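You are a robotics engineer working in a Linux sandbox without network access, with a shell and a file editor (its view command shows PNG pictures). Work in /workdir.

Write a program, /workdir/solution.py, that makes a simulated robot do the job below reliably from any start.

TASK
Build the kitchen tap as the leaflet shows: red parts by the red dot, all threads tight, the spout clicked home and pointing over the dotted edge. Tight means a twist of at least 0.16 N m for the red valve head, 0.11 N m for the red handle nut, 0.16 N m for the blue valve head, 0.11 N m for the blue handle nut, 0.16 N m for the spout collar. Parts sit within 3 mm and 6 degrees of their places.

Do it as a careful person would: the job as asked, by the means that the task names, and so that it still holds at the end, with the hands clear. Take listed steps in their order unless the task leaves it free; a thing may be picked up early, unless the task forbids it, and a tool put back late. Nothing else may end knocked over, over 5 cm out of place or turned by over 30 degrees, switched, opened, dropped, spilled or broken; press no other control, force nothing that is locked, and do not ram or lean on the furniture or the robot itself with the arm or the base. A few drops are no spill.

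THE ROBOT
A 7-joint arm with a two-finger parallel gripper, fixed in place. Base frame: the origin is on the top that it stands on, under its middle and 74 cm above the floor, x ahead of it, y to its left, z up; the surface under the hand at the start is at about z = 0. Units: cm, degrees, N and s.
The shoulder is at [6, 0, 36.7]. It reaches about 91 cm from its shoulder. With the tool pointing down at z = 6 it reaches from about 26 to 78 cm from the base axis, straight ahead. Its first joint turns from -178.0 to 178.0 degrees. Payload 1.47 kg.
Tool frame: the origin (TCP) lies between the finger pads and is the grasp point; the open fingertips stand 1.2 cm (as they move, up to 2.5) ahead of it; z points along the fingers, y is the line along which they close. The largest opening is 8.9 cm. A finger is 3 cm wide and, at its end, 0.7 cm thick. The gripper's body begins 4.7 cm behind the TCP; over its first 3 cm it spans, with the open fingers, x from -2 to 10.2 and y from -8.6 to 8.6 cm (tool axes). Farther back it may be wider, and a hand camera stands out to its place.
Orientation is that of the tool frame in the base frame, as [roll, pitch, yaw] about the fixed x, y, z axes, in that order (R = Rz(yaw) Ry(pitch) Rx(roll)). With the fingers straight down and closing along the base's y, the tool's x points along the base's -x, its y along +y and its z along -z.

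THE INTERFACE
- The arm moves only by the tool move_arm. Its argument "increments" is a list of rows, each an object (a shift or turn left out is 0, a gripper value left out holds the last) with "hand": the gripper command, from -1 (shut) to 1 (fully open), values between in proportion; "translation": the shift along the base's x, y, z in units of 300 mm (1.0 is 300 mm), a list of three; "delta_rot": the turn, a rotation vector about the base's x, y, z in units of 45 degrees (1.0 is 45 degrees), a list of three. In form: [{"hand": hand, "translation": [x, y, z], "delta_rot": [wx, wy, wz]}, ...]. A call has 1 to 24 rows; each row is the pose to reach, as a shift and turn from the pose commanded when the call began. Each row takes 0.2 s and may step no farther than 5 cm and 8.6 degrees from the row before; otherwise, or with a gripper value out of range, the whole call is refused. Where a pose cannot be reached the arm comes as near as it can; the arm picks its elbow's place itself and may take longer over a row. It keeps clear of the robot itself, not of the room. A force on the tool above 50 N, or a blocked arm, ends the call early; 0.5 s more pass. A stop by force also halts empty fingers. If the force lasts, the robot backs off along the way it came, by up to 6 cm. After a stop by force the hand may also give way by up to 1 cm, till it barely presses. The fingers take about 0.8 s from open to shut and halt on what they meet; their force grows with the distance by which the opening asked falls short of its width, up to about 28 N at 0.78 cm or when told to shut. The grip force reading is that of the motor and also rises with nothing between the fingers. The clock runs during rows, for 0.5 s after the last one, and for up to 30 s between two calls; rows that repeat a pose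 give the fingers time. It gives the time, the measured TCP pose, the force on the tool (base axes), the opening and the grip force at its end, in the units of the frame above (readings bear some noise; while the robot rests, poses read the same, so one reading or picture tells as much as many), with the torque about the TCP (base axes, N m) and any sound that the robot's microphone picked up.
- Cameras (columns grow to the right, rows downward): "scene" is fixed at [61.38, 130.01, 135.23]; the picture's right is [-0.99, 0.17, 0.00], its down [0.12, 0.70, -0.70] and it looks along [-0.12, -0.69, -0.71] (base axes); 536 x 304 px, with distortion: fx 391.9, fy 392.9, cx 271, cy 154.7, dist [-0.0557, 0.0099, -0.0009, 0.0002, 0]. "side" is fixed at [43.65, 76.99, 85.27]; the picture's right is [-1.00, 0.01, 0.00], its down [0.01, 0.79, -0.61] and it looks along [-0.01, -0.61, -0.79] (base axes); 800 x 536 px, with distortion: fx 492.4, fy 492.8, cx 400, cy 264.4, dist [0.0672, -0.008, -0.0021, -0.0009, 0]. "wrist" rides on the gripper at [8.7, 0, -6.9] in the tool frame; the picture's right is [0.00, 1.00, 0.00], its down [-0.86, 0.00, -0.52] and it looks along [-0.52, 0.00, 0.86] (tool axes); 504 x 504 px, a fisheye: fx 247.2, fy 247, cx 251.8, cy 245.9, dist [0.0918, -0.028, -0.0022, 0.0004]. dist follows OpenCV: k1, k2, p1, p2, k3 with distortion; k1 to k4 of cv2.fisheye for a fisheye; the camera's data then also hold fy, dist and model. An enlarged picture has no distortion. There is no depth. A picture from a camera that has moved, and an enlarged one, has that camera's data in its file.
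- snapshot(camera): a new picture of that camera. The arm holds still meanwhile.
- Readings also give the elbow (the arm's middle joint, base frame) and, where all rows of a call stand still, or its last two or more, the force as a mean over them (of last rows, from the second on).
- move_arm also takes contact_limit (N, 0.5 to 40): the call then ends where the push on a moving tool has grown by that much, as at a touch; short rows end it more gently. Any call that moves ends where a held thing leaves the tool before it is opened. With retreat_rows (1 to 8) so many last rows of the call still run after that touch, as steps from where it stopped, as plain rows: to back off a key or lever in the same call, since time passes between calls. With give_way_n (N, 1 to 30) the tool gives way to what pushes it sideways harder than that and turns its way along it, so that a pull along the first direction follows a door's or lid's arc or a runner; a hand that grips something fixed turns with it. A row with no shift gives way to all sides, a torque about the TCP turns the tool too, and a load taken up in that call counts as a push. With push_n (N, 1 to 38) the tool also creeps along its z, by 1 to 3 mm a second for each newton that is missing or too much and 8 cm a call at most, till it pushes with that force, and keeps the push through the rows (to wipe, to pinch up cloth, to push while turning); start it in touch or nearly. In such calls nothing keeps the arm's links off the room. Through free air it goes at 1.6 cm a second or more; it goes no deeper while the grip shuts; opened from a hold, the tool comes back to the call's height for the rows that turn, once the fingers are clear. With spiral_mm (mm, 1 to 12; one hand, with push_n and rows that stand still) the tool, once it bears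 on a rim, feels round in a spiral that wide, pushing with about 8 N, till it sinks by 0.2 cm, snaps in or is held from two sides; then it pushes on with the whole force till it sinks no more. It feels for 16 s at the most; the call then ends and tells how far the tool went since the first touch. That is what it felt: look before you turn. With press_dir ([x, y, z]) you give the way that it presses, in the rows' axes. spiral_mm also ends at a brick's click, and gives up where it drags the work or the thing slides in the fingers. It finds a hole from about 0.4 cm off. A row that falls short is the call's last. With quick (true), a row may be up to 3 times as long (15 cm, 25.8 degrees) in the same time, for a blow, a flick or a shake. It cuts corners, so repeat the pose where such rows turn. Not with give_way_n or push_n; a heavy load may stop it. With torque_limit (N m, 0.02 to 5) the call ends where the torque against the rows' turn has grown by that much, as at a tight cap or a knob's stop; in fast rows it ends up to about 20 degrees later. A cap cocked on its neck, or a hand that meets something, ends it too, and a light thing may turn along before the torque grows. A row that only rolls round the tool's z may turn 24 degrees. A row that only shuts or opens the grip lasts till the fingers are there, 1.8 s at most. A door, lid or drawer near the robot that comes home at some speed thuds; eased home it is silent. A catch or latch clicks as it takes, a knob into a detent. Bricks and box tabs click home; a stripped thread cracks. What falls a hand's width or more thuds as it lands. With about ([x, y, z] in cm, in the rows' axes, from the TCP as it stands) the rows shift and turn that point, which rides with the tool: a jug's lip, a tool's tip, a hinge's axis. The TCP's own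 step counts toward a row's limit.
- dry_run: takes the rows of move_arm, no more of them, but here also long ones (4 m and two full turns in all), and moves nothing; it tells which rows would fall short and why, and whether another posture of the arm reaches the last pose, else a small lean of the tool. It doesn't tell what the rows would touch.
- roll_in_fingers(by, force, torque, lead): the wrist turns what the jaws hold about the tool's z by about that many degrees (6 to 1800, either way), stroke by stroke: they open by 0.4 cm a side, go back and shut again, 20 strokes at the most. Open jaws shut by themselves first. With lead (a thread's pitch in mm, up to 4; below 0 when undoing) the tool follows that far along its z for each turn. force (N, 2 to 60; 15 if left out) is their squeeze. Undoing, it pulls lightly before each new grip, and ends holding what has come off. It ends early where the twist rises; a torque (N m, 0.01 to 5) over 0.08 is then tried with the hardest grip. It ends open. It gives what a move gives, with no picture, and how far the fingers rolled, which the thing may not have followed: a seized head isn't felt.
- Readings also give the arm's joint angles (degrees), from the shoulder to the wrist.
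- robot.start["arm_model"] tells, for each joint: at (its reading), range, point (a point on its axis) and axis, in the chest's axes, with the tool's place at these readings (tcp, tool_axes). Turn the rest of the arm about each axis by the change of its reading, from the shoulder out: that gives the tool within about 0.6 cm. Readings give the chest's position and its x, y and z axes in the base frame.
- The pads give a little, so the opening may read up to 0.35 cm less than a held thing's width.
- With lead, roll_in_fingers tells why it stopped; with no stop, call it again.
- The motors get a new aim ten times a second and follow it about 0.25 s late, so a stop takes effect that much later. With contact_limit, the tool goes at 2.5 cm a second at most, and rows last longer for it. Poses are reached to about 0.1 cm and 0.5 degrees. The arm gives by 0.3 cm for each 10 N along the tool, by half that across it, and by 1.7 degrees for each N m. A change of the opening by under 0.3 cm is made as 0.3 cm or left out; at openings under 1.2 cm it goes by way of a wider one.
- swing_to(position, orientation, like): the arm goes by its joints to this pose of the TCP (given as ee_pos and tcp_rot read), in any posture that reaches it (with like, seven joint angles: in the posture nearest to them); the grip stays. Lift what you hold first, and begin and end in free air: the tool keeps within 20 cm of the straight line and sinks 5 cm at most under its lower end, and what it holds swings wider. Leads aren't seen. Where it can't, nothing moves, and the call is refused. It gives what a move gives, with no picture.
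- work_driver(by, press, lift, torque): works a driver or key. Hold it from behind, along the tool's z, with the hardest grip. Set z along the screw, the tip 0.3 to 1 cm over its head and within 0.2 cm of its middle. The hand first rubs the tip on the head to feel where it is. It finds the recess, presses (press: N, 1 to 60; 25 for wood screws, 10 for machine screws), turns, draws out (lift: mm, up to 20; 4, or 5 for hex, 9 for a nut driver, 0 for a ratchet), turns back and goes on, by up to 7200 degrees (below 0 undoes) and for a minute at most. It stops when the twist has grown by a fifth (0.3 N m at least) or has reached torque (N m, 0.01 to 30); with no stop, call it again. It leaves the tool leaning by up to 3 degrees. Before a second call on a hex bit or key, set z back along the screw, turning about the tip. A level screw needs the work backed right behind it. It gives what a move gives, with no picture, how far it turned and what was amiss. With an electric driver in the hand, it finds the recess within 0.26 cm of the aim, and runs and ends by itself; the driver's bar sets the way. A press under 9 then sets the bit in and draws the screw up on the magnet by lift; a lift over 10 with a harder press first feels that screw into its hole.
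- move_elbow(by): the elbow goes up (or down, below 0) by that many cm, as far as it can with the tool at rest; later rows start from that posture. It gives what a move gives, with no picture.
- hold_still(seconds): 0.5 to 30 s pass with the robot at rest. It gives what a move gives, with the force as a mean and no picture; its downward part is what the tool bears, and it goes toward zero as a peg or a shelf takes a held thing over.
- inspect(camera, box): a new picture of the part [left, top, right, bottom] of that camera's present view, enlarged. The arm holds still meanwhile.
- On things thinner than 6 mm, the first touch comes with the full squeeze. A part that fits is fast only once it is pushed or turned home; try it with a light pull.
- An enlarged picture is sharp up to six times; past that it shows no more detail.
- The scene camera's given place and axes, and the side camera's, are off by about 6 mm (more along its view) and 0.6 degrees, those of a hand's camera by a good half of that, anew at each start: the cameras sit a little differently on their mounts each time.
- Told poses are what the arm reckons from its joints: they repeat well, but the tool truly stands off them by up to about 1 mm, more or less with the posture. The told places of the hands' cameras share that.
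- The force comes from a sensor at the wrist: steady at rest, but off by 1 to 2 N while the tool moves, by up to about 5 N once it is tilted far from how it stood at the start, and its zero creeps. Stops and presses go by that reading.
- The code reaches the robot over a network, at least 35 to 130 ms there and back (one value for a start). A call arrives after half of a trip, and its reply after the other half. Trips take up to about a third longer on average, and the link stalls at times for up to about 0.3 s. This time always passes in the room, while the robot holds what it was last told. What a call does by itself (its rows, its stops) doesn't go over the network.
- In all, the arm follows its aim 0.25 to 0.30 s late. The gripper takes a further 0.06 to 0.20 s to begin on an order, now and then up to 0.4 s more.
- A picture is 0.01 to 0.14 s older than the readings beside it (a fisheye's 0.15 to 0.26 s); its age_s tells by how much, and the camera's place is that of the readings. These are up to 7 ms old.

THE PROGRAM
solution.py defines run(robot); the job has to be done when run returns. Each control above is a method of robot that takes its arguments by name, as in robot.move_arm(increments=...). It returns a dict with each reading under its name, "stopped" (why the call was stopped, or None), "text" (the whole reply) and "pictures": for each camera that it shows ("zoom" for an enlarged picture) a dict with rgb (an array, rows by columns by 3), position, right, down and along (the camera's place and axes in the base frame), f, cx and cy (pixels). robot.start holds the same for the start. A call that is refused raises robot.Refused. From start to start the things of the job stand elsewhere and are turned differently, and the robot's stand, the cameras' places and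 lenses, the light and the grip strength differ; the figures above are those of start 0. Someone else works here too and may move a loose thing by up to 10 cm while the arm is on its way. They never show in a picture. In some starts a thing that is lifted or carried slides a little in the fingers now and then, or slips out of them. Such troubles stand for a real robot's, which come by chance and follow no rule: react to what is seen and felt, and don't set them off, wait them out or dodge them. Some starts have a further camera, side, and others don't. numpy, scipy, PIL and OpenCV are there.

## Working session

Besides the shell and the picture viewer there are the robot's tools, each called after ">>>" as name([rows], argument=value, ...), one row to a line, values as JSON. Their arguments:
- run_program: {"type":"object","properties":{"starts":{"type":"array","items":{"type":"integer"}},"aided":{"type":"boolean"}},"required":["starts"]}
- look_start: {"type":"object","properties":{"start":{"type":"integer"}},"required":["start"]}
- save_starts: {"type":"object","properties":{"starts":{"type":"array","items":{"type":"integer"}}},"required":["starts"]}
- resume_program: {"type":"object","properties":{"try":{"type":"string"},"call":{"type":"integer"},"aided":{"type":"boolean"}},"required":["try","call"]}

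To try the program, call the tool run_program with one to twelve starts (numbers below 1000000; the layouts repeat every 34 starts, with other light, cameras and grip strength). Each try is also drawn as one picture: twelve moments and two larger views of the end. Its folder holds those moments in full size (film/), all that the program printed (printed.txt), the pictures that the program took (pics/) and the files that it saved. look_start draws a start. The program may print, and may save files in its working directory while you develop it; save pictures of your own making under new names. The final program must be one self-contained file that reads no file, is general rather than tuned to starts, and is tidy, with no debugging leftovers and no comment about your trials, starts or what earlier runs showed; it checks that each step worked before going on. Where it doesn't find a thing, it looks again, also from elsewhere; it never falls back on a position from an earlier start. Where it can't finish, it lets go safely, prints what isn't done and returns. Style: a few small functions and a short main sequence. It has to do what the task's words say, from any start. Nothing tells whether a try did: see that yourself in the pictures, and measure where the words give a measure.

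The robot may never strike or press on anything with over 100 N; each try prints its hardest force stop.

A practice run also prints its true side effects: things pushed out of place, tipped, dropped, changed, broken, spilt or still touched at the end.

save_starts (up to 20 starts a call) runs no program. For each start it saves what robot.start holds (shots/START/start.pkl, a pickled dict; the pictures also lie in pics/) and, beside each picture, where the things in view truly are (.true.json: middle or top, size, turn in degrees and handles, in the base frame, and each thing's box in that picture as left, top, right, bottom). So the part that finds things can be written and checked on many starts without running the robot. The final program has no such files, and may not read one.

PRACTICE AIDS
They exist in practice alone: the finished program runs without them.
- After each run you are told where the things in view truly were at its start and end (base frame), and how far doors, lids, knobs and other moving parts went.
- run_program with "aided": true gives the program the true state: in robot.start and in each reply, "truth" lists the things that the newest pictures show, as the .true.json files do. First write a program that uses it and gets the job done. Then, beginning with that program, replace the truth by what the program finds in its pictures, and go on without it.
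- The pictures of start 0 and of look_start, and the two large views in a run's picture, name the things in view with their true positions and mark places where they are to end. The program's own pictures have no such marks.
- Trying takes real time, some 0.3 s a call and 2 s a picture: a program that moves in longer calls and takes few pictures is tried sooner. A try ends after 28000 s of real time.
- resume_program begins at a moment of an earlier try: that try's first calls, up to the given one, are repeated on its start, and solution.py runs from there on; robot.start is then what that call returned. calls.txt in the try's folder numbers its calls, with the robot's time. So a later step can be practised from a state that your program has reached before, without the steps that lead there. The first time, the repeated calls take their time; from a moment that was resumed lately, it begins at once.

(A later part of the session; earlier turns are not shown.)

>>> run_program(starts=[0,11,12,4,7])

```text
start 0: the program ran to its end; ended at 1350 s after 926 calls; force stops 0; side effects: none; picture: runs/015_start0/film.png
truly, at the start (base frame, cm): chrome rosette middle [41.8, 43.0, 0.6], turned 83.0 degrees; fibre gasket middle [52.5, 28.4, 2.2], turned -135.0 degrees; chrome rosette middle [26.9, 21.2, 0.6], turned 96.0 degrees; fibre gasket middle [47.2, 23.1, 2.2], turned -135.0 degrees; chrome rosette middle [50.9, 4.5, 1.8], turned 82.0 degrees; fibre gasket middle [41.9, 17.8, 2.2], turned -135.0 degrees; valve plunger middle [53.5, 12.5, 3.1], turned -144.0 degrees; chrome shroud middle [34.0, -25.3, 2.8], turned -157.0 degrees; cross handle middle [16.8, -18.5, 2.0], turned -135.0 degrees; valve plunger middle [51.9, 20.2, 3.1], turned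 -166.0 degrees; chrome shroud middle [10.2, -43.6, 3.3], turned 42.0 degrees; cross handle middle [10.5, -24.9, 2.0], turned -135.0 degrees; red valve head middle [35.0, 4.5, 1.3], turned -82.0 degrees; red handle nut middle [28.6, -2.1, 0.8], turned -2.0 degrees; blue valve head middle [43.6, 12.4, 2.3], turned 52.0 degrees; blue handle nut middle [6.4, -18.0, 2.0], turned -135.0 degrees
truly, at the end (base frame, cm): chrome rosette middle [41.8, 43.0, 0.6], turned 83.0 degrees; fibre gasket middle [52.5, 28.4, 2.2], turned -135.0 degrees; chrome rosette middle [30.5, -15.0, 5.3], turned 15.0 degrees; fibre gasket middle [36.9, -8.6, 7.2], turned 179.0 degrees; chrome rosette middle [50.9, 4.5, 1.8], turned 82.0 degrees; fibre gasket middle [30.5, -15.0, 7.3], turned 165.0 degrees; valve plunger middle [30.4, -15.0, 7.8], turned 170.0 degrees; chrome shroud middle [42.5, -21.9, 2.8], turned -156.0 degrees; cross handle middle [30.4, -15.0, 12.3], turned -46.0 degrees; valve plunger middle [51.9, 20.2, 3.1], turned -166.0 degrees; chrome shroud middle [30.5, -15.0, 8.6], turned 104.0 degrees; cross handle middle [10.5, -24.9, 2.0], turned -135.0 degrees; red valve head middle [35.0, 4.5, 1.3], turned -82.0 degrees; red handle nut middle [24.7, -2.9, 0.8], turned 34.0 degrees; blue valve head middle [30.5, -15.0, 10.7], turned -57.0 degrees; blue handle nut middle [30.5, -15.0, 13.9], turned -120.0 degrees
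Looking for the blue head again
The shroud is not home yet

start 11: the program ran to its end; ended at 554 s after 393 calls; force stops 0; side effects: none; picture: runs/015_start11/film.png
truly, at the start (base frame, cm): chrome rosette middle [32.3, 5.4, 1.8], turned -86.0 degrees; fibre gasket middle [17.0, 7.2, 2.2], turned -90.0 degrees; chrome rosette middle [35.9, 16.9, 0.6], turned -118.0 degrees; fibre gasket middle [17.0, -0.3, 2.2], turned -90.0 degrees; chrome rosette middle [11.8, -22.0, 0.6], turned -66.0 degrees; fibre gasket middle [17.0, -7.8, 2.2], turned -90.0 degrees; valve plunger middle [27.7, -4.6, 3.1], turned -21.0 degrees; chrome shroud middle [41.5, -63.1, 2.8], turned -123.0 degrees; cross handle middle [25.0, -51.2, 2.0], turned -90.0 degrees; valve plunger middle [23.7, -0.1, 3.1], turned 3.0 degrees; chrome shroud middle [40.4, -46.0, 2.1], turned 126.0 degrees; cross handle middle [25.0, -60.2, 2.0], turned -90.0 degrees; red valve head middle [22.6, 16.3, 1.3], turned 167.0 degrees; red handle nut middle [20.4, -76.6, 0.8], turned 5.0 degrees; blue valve head middle [25.0, -9.5, 4.5], turned -90.0 degrees; blue handle nut middle [17.3, -58.2, 2.0], turned -90.0 degrees
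truly, at the end (base frame, cm): chrome rosette middle [32.3, 5.4, 1.8], turned -86.0 degrees; fibre gasket middle [16.9, 7.3, 2.2], turned -91.0 degrees; chrome rosette middle [35.9, 16.9, 0.6], turned -118.0 degrees; fibre gasket middle [16.6, -0.2, 2.2], turned -88.0 degrees; chrome rosette middle [11.8, -22.0, 0.6], turned -66.0 degrees; fibre gasket middle [16.9, -7.8, 2.2], turned -89.0 degrees; valve plunger middle [32.2, -21.0, 7.8], turned -66.0 degrees; chrome shroud middle [41.5, -63.1, 2.8], turned -123.0 degrees; cross handle middle [25.0, -51.2, 2.0], turned -90.0 degrees; valve plunger middle [32.3, -39.0, 7.8], turned -56.0 degrees; chrome shroud middle [40.4, -46.0, 2.1], turned 126.0 degrees; cross handle middle [25.0, -60.2, 2.0], turned -90.0 degrees; red valve head middle [22.6, 16.3, 1.3], turned 167.0 degrees; red handle nut middle [20.4, -76.6, 0.8], turned 5.0 degrees; blue valve head middle [25.0, -9.5, 4.5], turned -90.0 degrees; blue handle nut middle [17.3, -58.2, 2.0], turned -90.0 degrees
dev limit

start 12: the program ran to its end; ended at 1026 s after 621 calls; force stops 0; side effects: none; picture: runs/015_start12/film.png
truly, at the start (base frame, cm): chrome rosette middle [32.3, 63.0, 1.8], turned -15.0 degrees; fibre gasket middle [17.0, 67.2, 2.2], turned -90.0 degrees; chrome rosette middle [0.9, 71.5, 0.6], turned 41.0 degrees; fibre gasket middle [17.0, 59.7, 2.2], turned -90.0 degrees; chrome rosette middle [4.0, 48.8, 0.6], turned 64.0 degrees; fibre gasket middle [17.0, 52.2, 2.2], turned -90.0 degrees; valve plunger middle [25.0, 62.9, 3.1], turned -90.0 degrees; chrome shroud middle [40.7, -5.4, 2.8], turned -157.0 degrees; cross handle middle [25.0, 8.8, 2.0], turned -90.0 degrees; valve plunger middle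 [25.0, 56.5, 3.1], turned -90.0 degrees; chrome shroud middle [35.2, 9.8, 4.0], turned 83.0 degrees; cross handle middle [25.0, -0.2, 2.0], turned -90.0 degrees; red valve head middle [26.4, 77.1, 1.3], turned -88.0 degrees; red handle nut middle [41.4, 4.4, 0.8], turned -51.0 degrees; blue valve head middle [25.0, 50.5, 4.5], turned -90.0 degrees; blue handle nut middle [17.3, 1.8, 2.0], turned -90.0 degrees
truly, at the end (base frame, cm): chrome rosette middle [32.3, 63.0, 1.8], turned -16.0 degrees; fibre gasket middle [32.2, 21.0, 7.3], turned -120.0 degrees; chrome rosette middle [0.9, 71.5, 0.6], turned 41.0 degrees; fibre gasket middle [32.2, 30.0, 7.3], turned -120.0 degrees; chrome rosette middle [4.0, 48.8, 0.6], turned 64.0 degrees; fibre gasket middle [17.0, 52.2, 2.2], turned -90.0 degrees; valve plunger middle [32.1, 21.1, 7.8], turned -120.0 degrees; chrome shroud middle [40.7, -5.4, 2.8], turned -157.0 degrees; cross handle middle [32.2, 21.0, 12.3], turned -90.0 degrees; valve plunger middle [25.0, 56.5, 3.1], turned -90.0 degrees; chrome shroud middle [32.2, 21.0, 8.5], turned 114.0 degrees; cross handle middle [25.0, -0.2, 2.0], turned -90.0 degrees; red valve head middle [26.4, 77.1, 1.3], turned -88.0 degrees; red handle nut middle [41.4, 4.4, 0.8], turned -51.0 degrees; blue valve head middle [32.2, 21.0, 10.7], turned 66.0 degrees; blue handle nut middle [32.2, 21.0, 13.9], turned -65.0 degrees

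start 4: the program ran to its end; ended at 1006 s after 672 calls; force stops 0; side effects: none; picture: runs/015_start4/film.png
truly, at the start (base frame, cm): chrome rosette middle [16.2, 34.9, 1.3], turned -168.0 degrees; fibre gasket middle [17.0, 57.2, 2.2], turned -90.0 degrees; chrome rosette middle [7.0, 42.8, 0.6], turned 44.0 degrees; fibre gasket middle [17.0, 49.7, 2.2], turned -90.0 degrees; chrome rosette middle [7.0, 65.8, 0.6], turned -179.0 degrees; fibre gasket middle [17.0, 42.2, 2.2], turned -90.0 degrees; valve plunger middle [22.9, 50.9, 3.1], turned -118.0 degrees; chrome shroud middle [36.9, -4.1, 4.0], turned -89.0 degrees; cross handle middle [25.0, -1.2, 2.0], turned -90.0 degrees; valve plunger middle [25.0, 46.5, 3.1], turned -90.0 degrees; chrome shroud middle [37.4, -12.1, 4.0], turned -120.0 degrees; cross handle middle [25.0, -10.2, 2.0], turned -90.0 degrees; red valve head middle [32.7, 55.6, 2.3], turned -132.0 degrees; red handle nut middle [23.4, -26.3, 0.8], turned -46.0 degrees; blue valve head middle [25.0, 40.5, 4.5], turned -90.0 degrees; blue handle nut middle [17.3, -8.2, 2.0], turned -90.0 degrees
truly, at the end (base frame, cm): chrome rosette middle [16.2, 34.9, 1.3], turned -168.0 degrees; fibre gasket middle [17.0, 57.2, 2.2], turned -90.0 degrees; chrome rosette middle [7.0, 42.8, 0.6], turned 44.0 degrees; fibre gasket middle [32.2, 29.0, 7.3], turned -120.0 degrees; chrome rosette middle [32.3, 29.0, 5.3], turned 135.0 degrees; fibre gasket middle [32.3, 20.1, 7.3], turned -120.0 degrees; valve plunger middle [32.3, 29.0, 7.8], turned -150.0 degrees; chrome shroud middle [36.9, -4.1, 4.0], turned -89.0 degrees; cross handle middle [32.3, 29.0, 12.3], turned -1.0 degrees; valve plunger middle [25.0, 46.5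, 3.1], turned -90.0 degrees; chrome shroud middle [32.3, 29.0, 8.6], turned 14.0 degrees; cross handle middle [25.0, -10.2, 2.0], turned -90.0 degrees; red valve head middle [32.2, 29.0, 10.7], turned 77.0 degrees; red handle nut middle [23.4, -26.3, 0.8], turned -46.0 degrees; blue valve head middle [25.0, 40.5, 4.5], turned -90.0 degrees; blue handle nut middle [17.3, -8.2, 2.0], turned -90.0 degrees
Looking for the red nut again
dev limit

start 7: the program ran to its end; ended at 682 s after 575 calls; force stops 0; side effects: none; picture: runs/015_start7/film.png
truly, at the start (base frame, cm): chrome rosette middle [70.3, 32.1, 0.6], turned -33.0 degrees; fibre gasket middle [56.0, 32.0, 2.2], turned -135.0 degrees; chrome rosette middle [55.2, 8.5, 1.8], turned -79.0 degrees; fibre gasket middle [50.7, 26.7, 2.2], turned -135.0 degrees; chrome rosette middle [29.6, 13.0, 0.6], turned 113.0 degrees; fibre gasket middle [45.4, 21.4, 2.2], turned -135.0 degrees; valve plunger middle [58.3, 20.7, 3.1], turned -149.0 degrees; chrome shroud middle [26.5, -31.9, 2.8], turned -147.0 degrees; cross handle middle [20.4, -15.0, 2.0], turned -135.0 degrees; valve plunger middle [55.4, 26.0, 3.1], turned 28.0 degrees; chrome shroud middle [41.2, -17.5, 2.8], turned 23.0 degrees; cross handle middle [14.0, -21.3, 2.0], turned -135.0 degrees; red valve head middle [65.8, 37.9, 1.3], turned 9.0 degrees; red handle nut middle [0.9, -27.5, 1.3], turned -157.0 degrees; blue valve head middle [49.8, 14.5, 4.5], turned -135.0 degrees; blue handle nut middle [10.0, -14.5, 2.0], turned -135.0 degrees
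truly, at the end (base frame, cm): chrome rosette middle [70.3, 32.1, 0.6], turned -33.0 degrees; fibre gasket middle [56.0, 32.0, 2.2], turned -135.0 degrees; chrome rosette middle [46.9, 1.3, 5.3], turned -94.0 degrees; fibre gasket middle [40.5, -5.1, 7.2], turned -180.0 degrees; chrome rosette middle [29.6, 13.0, 0.6], turned 113.0 degrees; fibre gasket middle [46.9, 1.3, 7.3], turned -165.0 degrees; valve plunger middle [46.8, 1.3, 7.8], turned -164.0 degrees; chrome shroud middle [26.5, -31.9, 2.8], turned -147.0 degrees; cross handle middle [20.4, -15.0, 2.0], turned -135.0 degrees; valve plunger middle [55.4, 26.0, 3.1], turned 28.0 degrees; chrome shroud middle [41.2, -17.5, 2.8], turned 23.0 degrees; cross handle middle [14.0, -21.3, 2.0], turned -135.0 degrees; red valve head middle [65.3, 16.6, 4.5], turned 165.0 degrees; red handle nut middle [0.9, -27.5, 1.3], turned -157.0 degrees; blue valve head middle [49.8, 14.5, 4.5], turned -135.0 degrees; spout collar middle [40.4, -5.1, 8.3], turned -83.0 degrees
dev limit
```

```bash
cd /workdir; ls; cat lg.sh; cat skip.json limit.txt; wc -l src/*; ./lg.sh 015_start0 220 | tail -70
```

```text
__pycache__
a.txt
b.txt
bench0.pkl
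bench1.pkl
bench10.pkl
bench11.pkl
bench13.pkl
bench14.pkl
bench16.pkl
bench18.pkl
bench2.pkl
bench23.pkl
bench25.pkl
bench27.pkl
bench31.pkl
bench4.pkl
bench5.pkl
bench7.pkl
build.sh
cal0.npy
cal11.npy
cal14.npy
cal4.npy
dbg.py
dev.py
dv.py
ed.py
lg.sh
lib0.py
limit.txt
meas.py
mont.py
orth.py
pics
py
rows0.pkl
rows13.pkl
runs
s1.py
s10.py
s11.py
s12.py
s13.py
s14.py
s15.py
s16.py
s2.py
s3.py
s4.py
s5.py
s6.py
s7.py
s7b.py
s8.py
s9.py
shots
skip.json
solution.py
src
src_bak1
src_bak2
start0
t.png
tap.py
taps.pkl
truth.py
#!/bin/sh
# compact view of a log
grep -v "^      \|\[k \|^places" runs/$1/log.txt | sed -e 's/array(//g; s/\])/]/g; s/  */ /g; s/\[ /[/g; s/ \]/]/g; s/ ,/,/g; s/\b0\.\([0-9]\)/.\1/g; s/-0\.\([],  ]\)/0\1/g' -e "s/'//g" | cut -c1-${2:-200}
{"0":[1,2,4,7,10,12,14,16],"12":[0,1,2,4,7,10,12,14,16],"11":[0,1,2],"4":[0,1,3,5,9,11,13,15],"7":[0,1,3,5,9,11,13,15]}
2700 6
  136 src/p1_geometry.py
  307 src/p2_shapes.py
  194 src/p3_vision.py
  278 src/p4_finding.py
  197 src/p5_arm.py
  159 src/p6_looking.py
  140 src/p7_planning.py
  288 src/p8_handling.py
 1699 total
 in hand ([-.04, -.02, .1], [-.1, .79, 0.], .23) ([-.08, -.03, .13], [.23, .9, 0], .22) ([-.06, -.03, .55], [-.21, -1.47, 0], .58)
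 peck [0. 0.] height 10.0 off [.1 -.02] F [1.1 1.2 5.6]
 peck [.07 0.] height 9.93 off [.19 -.08] F [.1 -.8 5.8]
 peck [.04 .06] height 6.26 off [0. .07] F [-1.9 .8 5.4]
 felt shroud 6.32 off [.04 0.] open 1.48
 pressed 6.3
 gripped 4.0 27.9 off [-.05 .01 -.09] F [.7 -.7 -.5]
 in hand ([-.01, -.06, -.03], [-.45, -3.53, -.03], .65) ([-.01, -.07, -.04], [-.45, -3.56, -.03], .65) ([-.09, -.05, .01], [-.74, -4.07, -.03], .59)
 peck [0. 0.] height 5.84 off [0. 0] F [-.6 .2 5.6]
 felt shroud 5.8 off [-.02 .01] open 1.51
== shroud 1 clock 958.9 real 1822
== handle -1 clock 958.9 real 1822
 examined handle [-21.28 7.26 1.68] [(handle, .47, 2, .27), (handle, .51, 1, .27), (blue nut, .09, 173, .2), (red nut, .17, 167, .51)]
 bedded 1.75 [.02 -.01 .08] .51 .47
 last look [16.86 -18.46 1.94] moved [.01 0 -.01] .52 hold [0. 0 1.83] tool [21.43 -59.52 3.76 -.07 .39 -31.04] True
 gripped 4.44 27.8 off [.03 -.01 .05] F [.1 -.6 -.6]
 in hand ([-.03, -.06, -.13], [-.19, .34, .16], .54) ([-.08, -.07, -.09], [-.02, .06, .8], .56) ([-.11, -.06, -.06], [-.44, .68, .28], .55)
 peck [0. 0.] height 11.54 off [0 -.02] F [-2. .7 5.3]
 felt handle 11.53 off [.06 -.03] open 1.28
== handle 1 clock 1018.4 real 1880
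== blue nut -1 clock 1018.4 real 1880
 examined blue nut [-28.32 14.62 2.02] [(blue nut, .4, 7, .09), (blue nut, .37, 25, .19)]
 bedded 7.88 [-.01 .01 -.02] .4 .37
 last look [6.4 -18. 1.96] moved [.03 .04 -.05] .19 hold [-.31 .53 2.18] tool [17.47 -89.67 4.14 -6.77 12.49 29.16] False
 gripped 2.2 27.9 off [-.05 0 .02] F [.2 -.4 -.4]
 in hand ([-.01, -.02, -.12], [.19, 1.38, -.05], .51) ([-.01, -.03, -.12], [.55, 1.48, -.15], .52) ([-.02, -.03, -.12], [.31, 1.47, -.08], .51)
 set down [-.06 .09 .05] at [-20.71 6.55 2.04] .13
 examined blue nut [-20.71 6.55 2.04] [(blue nut, .5, 0, .16), (blue nut, .43, 21, .09)]
 bedded .79 [0 -.01 .03] .5 .48
 last look [17.53 -18.44 1.91] moved [0. .03 -.01] .22 hold [0. 0. 1.97] tool [21.76 -57.97 3.87 -.13 .24 -2.01] True
 gripped 2.2 28.0 off [0 -.04 -.03] F [0. 0. -.6]
 in hand ([.02, -.01, -.12], [-.15, 0, 0], .39) ([.09, -.02, -.19], [-.93, .41, 0.], .42) ([.08, -.02, -.19], [-.32, .47, 0.], .42)
 peck [0. 0.] height 13.74 off [-.05 -.01] F [-3.6 1.8 8.2]
 rolled -.44 3.39 [.2 -.3 -.5] [35.7, 164.8] fingers rolled: 1080.0 strokes: 7
 rolled -.72 3.39 [.7 -.2 -.8] [54.5, 176.3] fingers rolled: 920.0 strokes: 6
 rolled -.8 3.36 [.2 -.5 -.8] [38.6, 118.1] fingers rolled: 134.0 strokes: 3 stopped: the twist at the wrist rose to the torque asked for
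 felt blue nut 13.04 off [.05 .05] open .0
== red nut 1 clock 1269.5 real 2187
== spout 0 clock 1269.5 real 2187
 examined spout [-38.33 -1.46 14.72] [(spout, .25, 1, .12)]
 bedded 1.85 [-.01 -.03 -.06] .25 .21
 last look [10.72 -36.6 14.68] moved [.05 0. .03] .17 hold [0 0 2.02] tool [36.86 -82.71 16.7 1.07 -1.24 37.92] True
 gripped 1.77 28.2 off [-.01 .05 .02] F [.6 -.6 -.4]
 in hand ([-.01, -.02, -.03], [.22, -2.53, .03], .17) ([-.01, -.03, -.32], [.09, -3.02, 2.75], .2) ([-.03, -.02, .28], [-.22, -15.18, .03], .37)
 peck [0. 0.] height 5.89 off [-.09 .01] F [.5 -.4 -2.1]
 before push [36.89 -8.55 6.2] [.4 -.4 -2.5]
 push [36.87 -8.56 5.91] [.7 -.4 -2.3] [-.01, .04, .02] 
 push [36.88 -8.54 5.76] [.3 -.7 -2.3] [.03, -.01, .04] 
 push [36.84 -8.58 5.55] [.3 -.6 -2.2] [.03, -.01, .03] 
 push [36.89 -8.56 5.28] [.4 -.6 -2.2] [.03, .01, .03] 
 push [36.87 -8.58 5.14] [.4 -.7 -2.] [.05, .01, .04] 
 push [36.92 -8.6 4.92] [.6 -.5 -2.1] [.01, .05, .03] 
 push [36.88 -8.59 4.78] [.5 -.3 -2.2] [-.03, .02, .02] 
 push [36.92 -8.62 4.56] [.7 -.8 -2.1] [-.02, -.01, .03] 
 push [36.92 -8.63 4.39] [.8 -.7 -2.] [.0, .01, .02] 
 push [36.95 -8.62 4.13] [.8 -.7 -2.1] [.0, .01, .03] 
 push [36.93 -8.63 4.05] [.6 -.5 -.8] [.02, .07, .02] 
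 push [36.94 -8.64 4.04] [-1.3 .2 3.4] [.0, .12, .01] 
 push [36.97 -8.62 4.03] [-1.9 .7 7.4] [-.06, .15, -.02] 
 push [37.07 -8.58 4.04] [-3.4 1.5 12.8] [-.05, .27, -.04] 
 pull [37.06 -8.6 4.04] [-1.8 1.5 9.7] 
 pull [37.06 -8.59 4.03] [-.5 .1 5.1] 
 pull [37.05 -8.58 4.04] [0. 0. 2.7] 
 pull [36.91 -8.55 4.] [.7 -.2 -1.3] 
 pull [36.85 -8.58 4.04] [.8 -.6 -2.2] 
 pull [36.87 -8.54 4.23] [.6 -.5 -2.3] 
 pull [36.87 -8.56 4.38] [.4 -.6 -2.3] 
 pull [36.91 -8.57 4.54] [.6 -.7 -2.4] 
 in hand ([.01, .01, .08], [-.05, 2.56, .11], .22) ([-.02, .02, .01], [-.19, 5.28, 1.94], .24) ([-.82, 0., 1.81], [.42, -20.35, .2], .05)
== end clock 1345.6 real 2280
```

```bash
cd /workdir; cat src/p8*
```

```text
# ---------------------------------------------------------------- handling a part

PECKS = np.vstack([np.zeros(3), *(turn(Z, np.arange(count) * 360 / count)[:, :3, 0] * radius
                                  for radius, count in ((0.07, 6), (0.15, 10), (0.24, 14)))])


def foot_of(thing):
    return place_of(thing.pose) + axis_of(thing.pose) * SHAPES[thing.name].foot


def held_foot(arm):
    return carry(arm.pose, foot_of(arm.held)[None])[0]


def take(arm, bench, thing, views, plan):
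    """Has a last look at the thing, and grips it."""
    shape = SHAPES[thing.name]
    arm.set_opening(thing.kind.width + PLAY)
    arm.travel(backed(thing.pose @ plan.hold, 5), bench.obstacles())
    last = arm.look(place_of(thing.pose), 4)
    before = thing.pose  #D
    thing.pose, _ = fit(shape, thing.pose, [*views, last, last], (0.15, 0.08, 0.05), (0.3, 0.3, 0.02, 0.2, 0.2, 2))
    say('  last look', place_of(thing.pose), 'moved', place_of(thing.pose - before), agreement(last, shape, thing.pose), 'hold', place_of(plan.hold), 'tool', polar(thing.pose @ plan.hold), plan.onto_tap)  #D
    keep([last], thing, 'last')  #D
    if agreement(last, shape, thing.pose) < 0.1:
        raise Trouble(f"the {thing.name} is no longer where it was")
    grip(arm, thing, plan)
    bench.loose.remove(thing)
    arm.go(shift(axis_of(thing.pose) * 5 if thing.name == "spout" else Z) @ arm.aim, 0.5)


def grip(arm, thing, plan):
    """Feels its way in and shuts. For a thin gasket the fingers go on till they touch what it lies on."""
    kind, goal = thing.kind, thing.pose @ plan.hold
    deepest = backed(goal, -0.2 * (thing.name == "gasket"))
    if arm.feel_to(deepest):
        arm.trim(deepest)
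    elif place_of(inverse(arm.pose) @ goal)[2] > 0.35:
        raise Trouble(f"the fingers met something on their way to the {thing.name}")
    else:
        say('  touched short by', place_of(inverse(arm.pose) @ goal), arm.force)  #D
        arm.go(shift(Z * 0.05) @ arm.aim)
    in_tool = inverse(arm.pose) @ thing.pose
    arm.set_opening(kind.pinch)
    say('  gripped', arm.opening, arm.reply['grasp_force'], 'off', place_of(in_tool - inverse(plan.hold)), 'F', arm.force)  #D
    if not (arm.is_holding() and 0.7 * kind.width - 0.2 < arm.opening < kind.width + 0.4):
        raise Trouble(f"the fingers did not close on the {thing.name}")
    arm.held = Thing(thing.name, shift(-Y * in_tool[1, 3]) @ in_tool)


def look_at_held(arm):
    """Measures how the part sits between the fingers, where it may have slid or swung."""
    held, shape = arm.held, SHAPES[arm.held.name]
    if not arm.is_holding():
        raise Trouble(f"the {held.name} has slipped out")
    target = foot_of(held) + axis_of(held.pose) * 5 if held.name == "spout" else place_of(held.pose)
    view = arm.look(carry(arm.pose, target[None])[0], 9 if held.name == "spout" else 4)
    view.pose = inverse(arm.pose) @ view.pose
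    pose, score = fit(shape, held.pose, [view], (0.12, 0.08, 0.05), (0.03, 0.02, 0.1, 0.3, 1, 0.3))
    swings = np.array([turned(held.pose, Y * angle) for angle in range(-30, 31, 3)])
    slides = grid(np.arange(-0.6, 0.61, 0.1), [0], np.arange(-1, 1.51, 0.1))
    slid, slid_score = max((fit(shape, guess, [view], (0.12, 0.08, 0.05), (0.5, 0.02, 0.5, 0.5, 5, 0.5))
                            for guess, _ in search(shape, swings, slides, [view])), key=lambda result: result[1])
    free = fit(shape, pose, [view], (0.08, 0.05, 0.05), (1, 1, 1, 5, 5, 5))  #D
    say('  in hand', *[(place_of(p - held.pose), turn_between(held.pose, p), round(s, 2)) for p, s in ((pose, score), free, (slid, slid_score))])  #D
    held.pose, held.score = (slid, slid_score) if slid_score > 1.15 * score + 0.04 else (pose, score)
    keep([view], held, 'held')  #D


def bring(arm, bench, pose):
    """Carries the held part to this pose."""
    arm.travel(pose @ inverse(arm.held.pose), bench.obstacles())
    look_at_held(arm)
    arm.go(pose @ inverse(arm.held.pose), 1)
    arm.trim(pose @ inverse(arm.held.pose))


def let_go(arm, width):
    arm.set_opening(width + PLAY)
    arm.held = None
    arm.go(backed(arm.aim, 6.5), 1.5)


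def set_down(arm, bench, plan):
    name, kind = arm.held.name, arm.held.kind
    bring(arm, bench, shift(Z * 1.5) @ plan.goal)
    arm.feel_to(shift(-Z * 2.5) @ arm.aim)
    pose = arm.pose @ arm.held.pose
    say('  set down', place_of(pose - plan.goal), 'at', local(bench.tap, place_of(pose)), tilt_of(pose))  #D
    let_go(arm, kind.width)
    bench.loose.append(Thing(name, pose if tilt_of(pose) > 60 else aligned(pose, Z)))


def put_aside(arm, bench):
    """Sets down what the hand holds, wherever there is room."""
    thing = Thing(arm.held.name, arm.pose @ arm.held.pose)
    options = [(inverse(arm.held.pose), 0, 0)]
    plan = first_feasible(arm, thing, plans_to_stand(bench, thing, options))
    if plan is None:
        raise Lost(f"there is no room to set the {thing.name} down")
    set_down(arm, bench, plan)


# ---------------------------------------------------------------- fitting a part to the tap

def lower(arm, point, target, force=8):
    """Takes a point of the tool down to the target in short steps, giving way to the side where it is pushed.

    Gives the height at which the point arrives, or at which it presses with the force.
    """
    rest = arm.force
    for _ in range(80):
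        push, error = arm.force - rest, target - carry(arm.pose, point[None])[0]
        say('     ', error, push) if norm(push) > 2 else 0  #D
        if push[2] > 0.75 * force or error[2] > -0.03 or (arm.held and not arm.is_holding()):
            break
        aside = np.clip(error, -0.1, 0.1) * 0.7 if norm(push[:2]) < 1.2 else push * 0.015
        arm.follow([shift(aside * FLAT + Z * max(error[2], -0.03 * min(force - push[2], 8))) @ arm.aim])
    return target[2] - error[2]


def insert(arm, bench, goal):
    """Lowers the held part onto its socket, feeling round for the way where it is stopped. Gives its height."""
    kind, seat = arm.held.kind, foot_of(Thing(arm.held.name, goal))
    bring(arm, bench, shift(Z * (kind.entry + 1.2 - kind.seat)) @ goal)
    for peck in PECKS:
        arm.go(shift((seat + peck - held_foot(arm)) * FLAT) @ arm.aim)
        height = lower(arm, foot_of(arm.held), seat + peck - Z * 0.05)
        say('  peck', peck[:2], 'height', height, 'off', (held_foot(arm) - seat)[:2], 'F', arm.force)  #D
        if height < kind.caught or not arm.is_holding():
            return height
        arm.go(shift(Z * 0.6) @ arm.aim)
    arm.go(shift(Z * (kind.entry + 1.2 - height)) @ arm.aim, 0.5)
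    raise Trouble(f"the {arm.held.name} does not go on")


def over_socket(arm, socket, height):
    """The tool pointing down over the socket, turned as it is now."""
    pose = aligned(arm.aim, -Z)
    pose[:3, 3] = place_of(socket) + Z * height
    return pose


def feel_height(arm, socket, name, at_most):
    """The height of the part on the socket, by a touch on its top; a part that sits high is pressed down."""
    kind = KINDS[name]
    opening, top = kind.probe
    reach = top + fingertip(opening)
    start = over_socket(arm, socket, at_most + reach + 0.8)
    arm.go(shift(Z * max(0, start[2, 3] - arm.aim[2, 3])) @ arm.aim)
    arm.go(over_socket(arm, socket, max(start[2, 3], arm.aim[2, 3])))
    arm.set_opening(opening)
    arm.go(start)
    arm.trim(start)
    arm.feel_to(over_socket(arm, socket, kind.seat + reach - 0.8))
    height = arm.pose[2, 3] - reach
    say('  felt', name, height, 'off', (place_of(arm.pose) - place_of(socket))[:2], 'open', arm.opening)  #D
    if height > kind.seat + 0.15 and not kind.twist:
        height = lower(arm, np.zeros(3), place_of(socket) + Z * (kind.seat + reach - 0.1), 12) - reach
        say('  pressed', height)  #D
    arm.go(shift(Z * (at_most + 1.5 - height)) @ arm.aim)
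    return height


def screw_down(arm, socket, name):
    """Turns a part that rests on its thread till it is tight; tells whether it became so."""
    kind = KINDS[name]
    arm.set_opening(kind.width + 0.8)
    arm.held = None
    centred = over_socket(arm, socket, arm.pose[2, 3])
    arm.go(centred)
    arm.trim(centred)
    for _ in range(3):
        arm.note(arm.robot.roll_in_fingers(by=1080, torque=kind.twist, lead=kind.lead))
        arm.aim, arm.asked = arm.pose, arm.opening
        say('  rolled', arm.pose[2, 3] - centred[2, 3], arm.opening, arm.force, arm.reply['joint angles'][2::4], extra(arm.reply))  #D
        if arm.reply["stopped"]:
            break
    tight = "rose to the torque" in (arm.reply["stopped"] or "")
    let_go(arm, kind.width)
    arm.unwind()
    return tight


def push_spout_home(arm, bench, plan):
    """Pushes the spout till it clicks, and tries it with a light pull."""
    kind, point = KINDS["spout"], foot_of(arm.held)
    arm.go(shift(Z * 0.25) @ arm.aim)
    say('  before push', held_foot(arm), arm.force)  #D
    for _ in range(14):
        arm.follow([shift(-Z * 0.2) @ arm.aim])
        say('  push', held_foot(arm), arm.force, arm.reply['torque'], extra(arm.reply))  #D
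        if arm.force[2] > 30:
            break
    for _ in range(8):
        arm.follow([shift(Z * 0.15) @ arm.aim])
        say('  pull', held_foot(arm), arm.force, extra(arm.reply))  #D
        if arm.force[2] < -3:
            break
    look_at_held(arm)
    let_go(arm, kind.width)
    return True


def fit_held(arm, bench, plan, side):
    """Fits the held part to its socket, and takes it anew as long as it is felt to sit too high."""
    name, socket = arm.held.name, bench.socket(side)
    kind = KINDS[name]
    for _ in range(3):
        height = insert(arm, bench, plan.goal)
        if name == "spout":
            return push_spout_home(arm, bench, plan)
        if kind.twist and arm.is_holding():
            firm = screw_down(arm, socket, name)
        else:
            firm = not kind.twist
            let_go(arm, kind.width)
        height = feel_height(arm, socket, name, height)
        if height < kind.seat - 0.22:
            return False
        if height < kind.seat + 0.3 and firm:
            return True
        print(f"The {name} is not home yet")
        thing = Thing(name, shift(Z * (height - kind.seat)) @ plan.goal)
        arm.set_opening(kind.width + PLAY)
        arm.go(backed(thing.pose @ plan.hold, 6.5))
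        grip(arm, thing, plan)
        arm.go(shift(Z * max(kind.entry + 1.2 - height, 0)) @ arm.aim, 0.5, contact_limit=10)
    raise Trouble(f"the {name} does not go home")


def recover(arm, bench):
    """Frees the hand after a step that failed."""
    if arm.held and arm.is_holding():
        return put_aside(arm, bench)
    slipped, arm.held = arm.held, None
    arm.set_opening(min(arm.opening + PLAY, WIDEST))
    if arm.pose[2, 3] < 20:
        arm.go(backed(arm.aim, 5), 1.5)
    if slipped:
        survey(arm, bench)


def fit_part(arm, bench, name, side):
    """Finds a part, stands it up if need be, and fits it."""
    for _ in range(10):
        try:
            thing, views = find(arm, bench, name)
            plan = plan_for(arm, bench, thing, side)
            take(arm, bench, thing, views, plan)
            if not plan.onto_tap:
                set_down(arm, bench, plan)
            elif fit_held(arm, bench, plan, side):
                return bench.fitted.append(Thing(name, bench.seat(name, side)))
            else:
                print(f"The {name} has come off the tap")
                survey(arm, bench)
        except Lost:
            raise
        except Trouble as trouble:
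            print("Trying again:", trouble) if 0 else 0
            say('TROUBLE', trouble)  #D
            recover(arm, bench)
    raise Lost(f"the {name} could not be fitted")


# ---------------------------------------------------------------- the job

def run(robot):
    import dev  #D
    arm, bench = dev.resume(robot, globals())  #D
    if bench is None:  #D
        arm = Arm(robot)
        bench = Bench(find_tap(arm))
        survey(arm, bench)
    for name, side in LEAFLET[len(bench.fitted):]:
        state(arm, bench, f'{name} {side}')  #D
        if dev.skip(len(bench.fitted)):  #D
            bench.fitted.append(Thing(name, shift(-Z * 50)))  #D
            continue  #D
        try:  #D
            fit_part(arm, bench, name, side)
        except (RuntimeError, Lost) as e:  #D
            return print(e)  #D
    state(arm, bench, 'end')  #D
    go_high(arm, 35, polar(arm.aim)[1])
```

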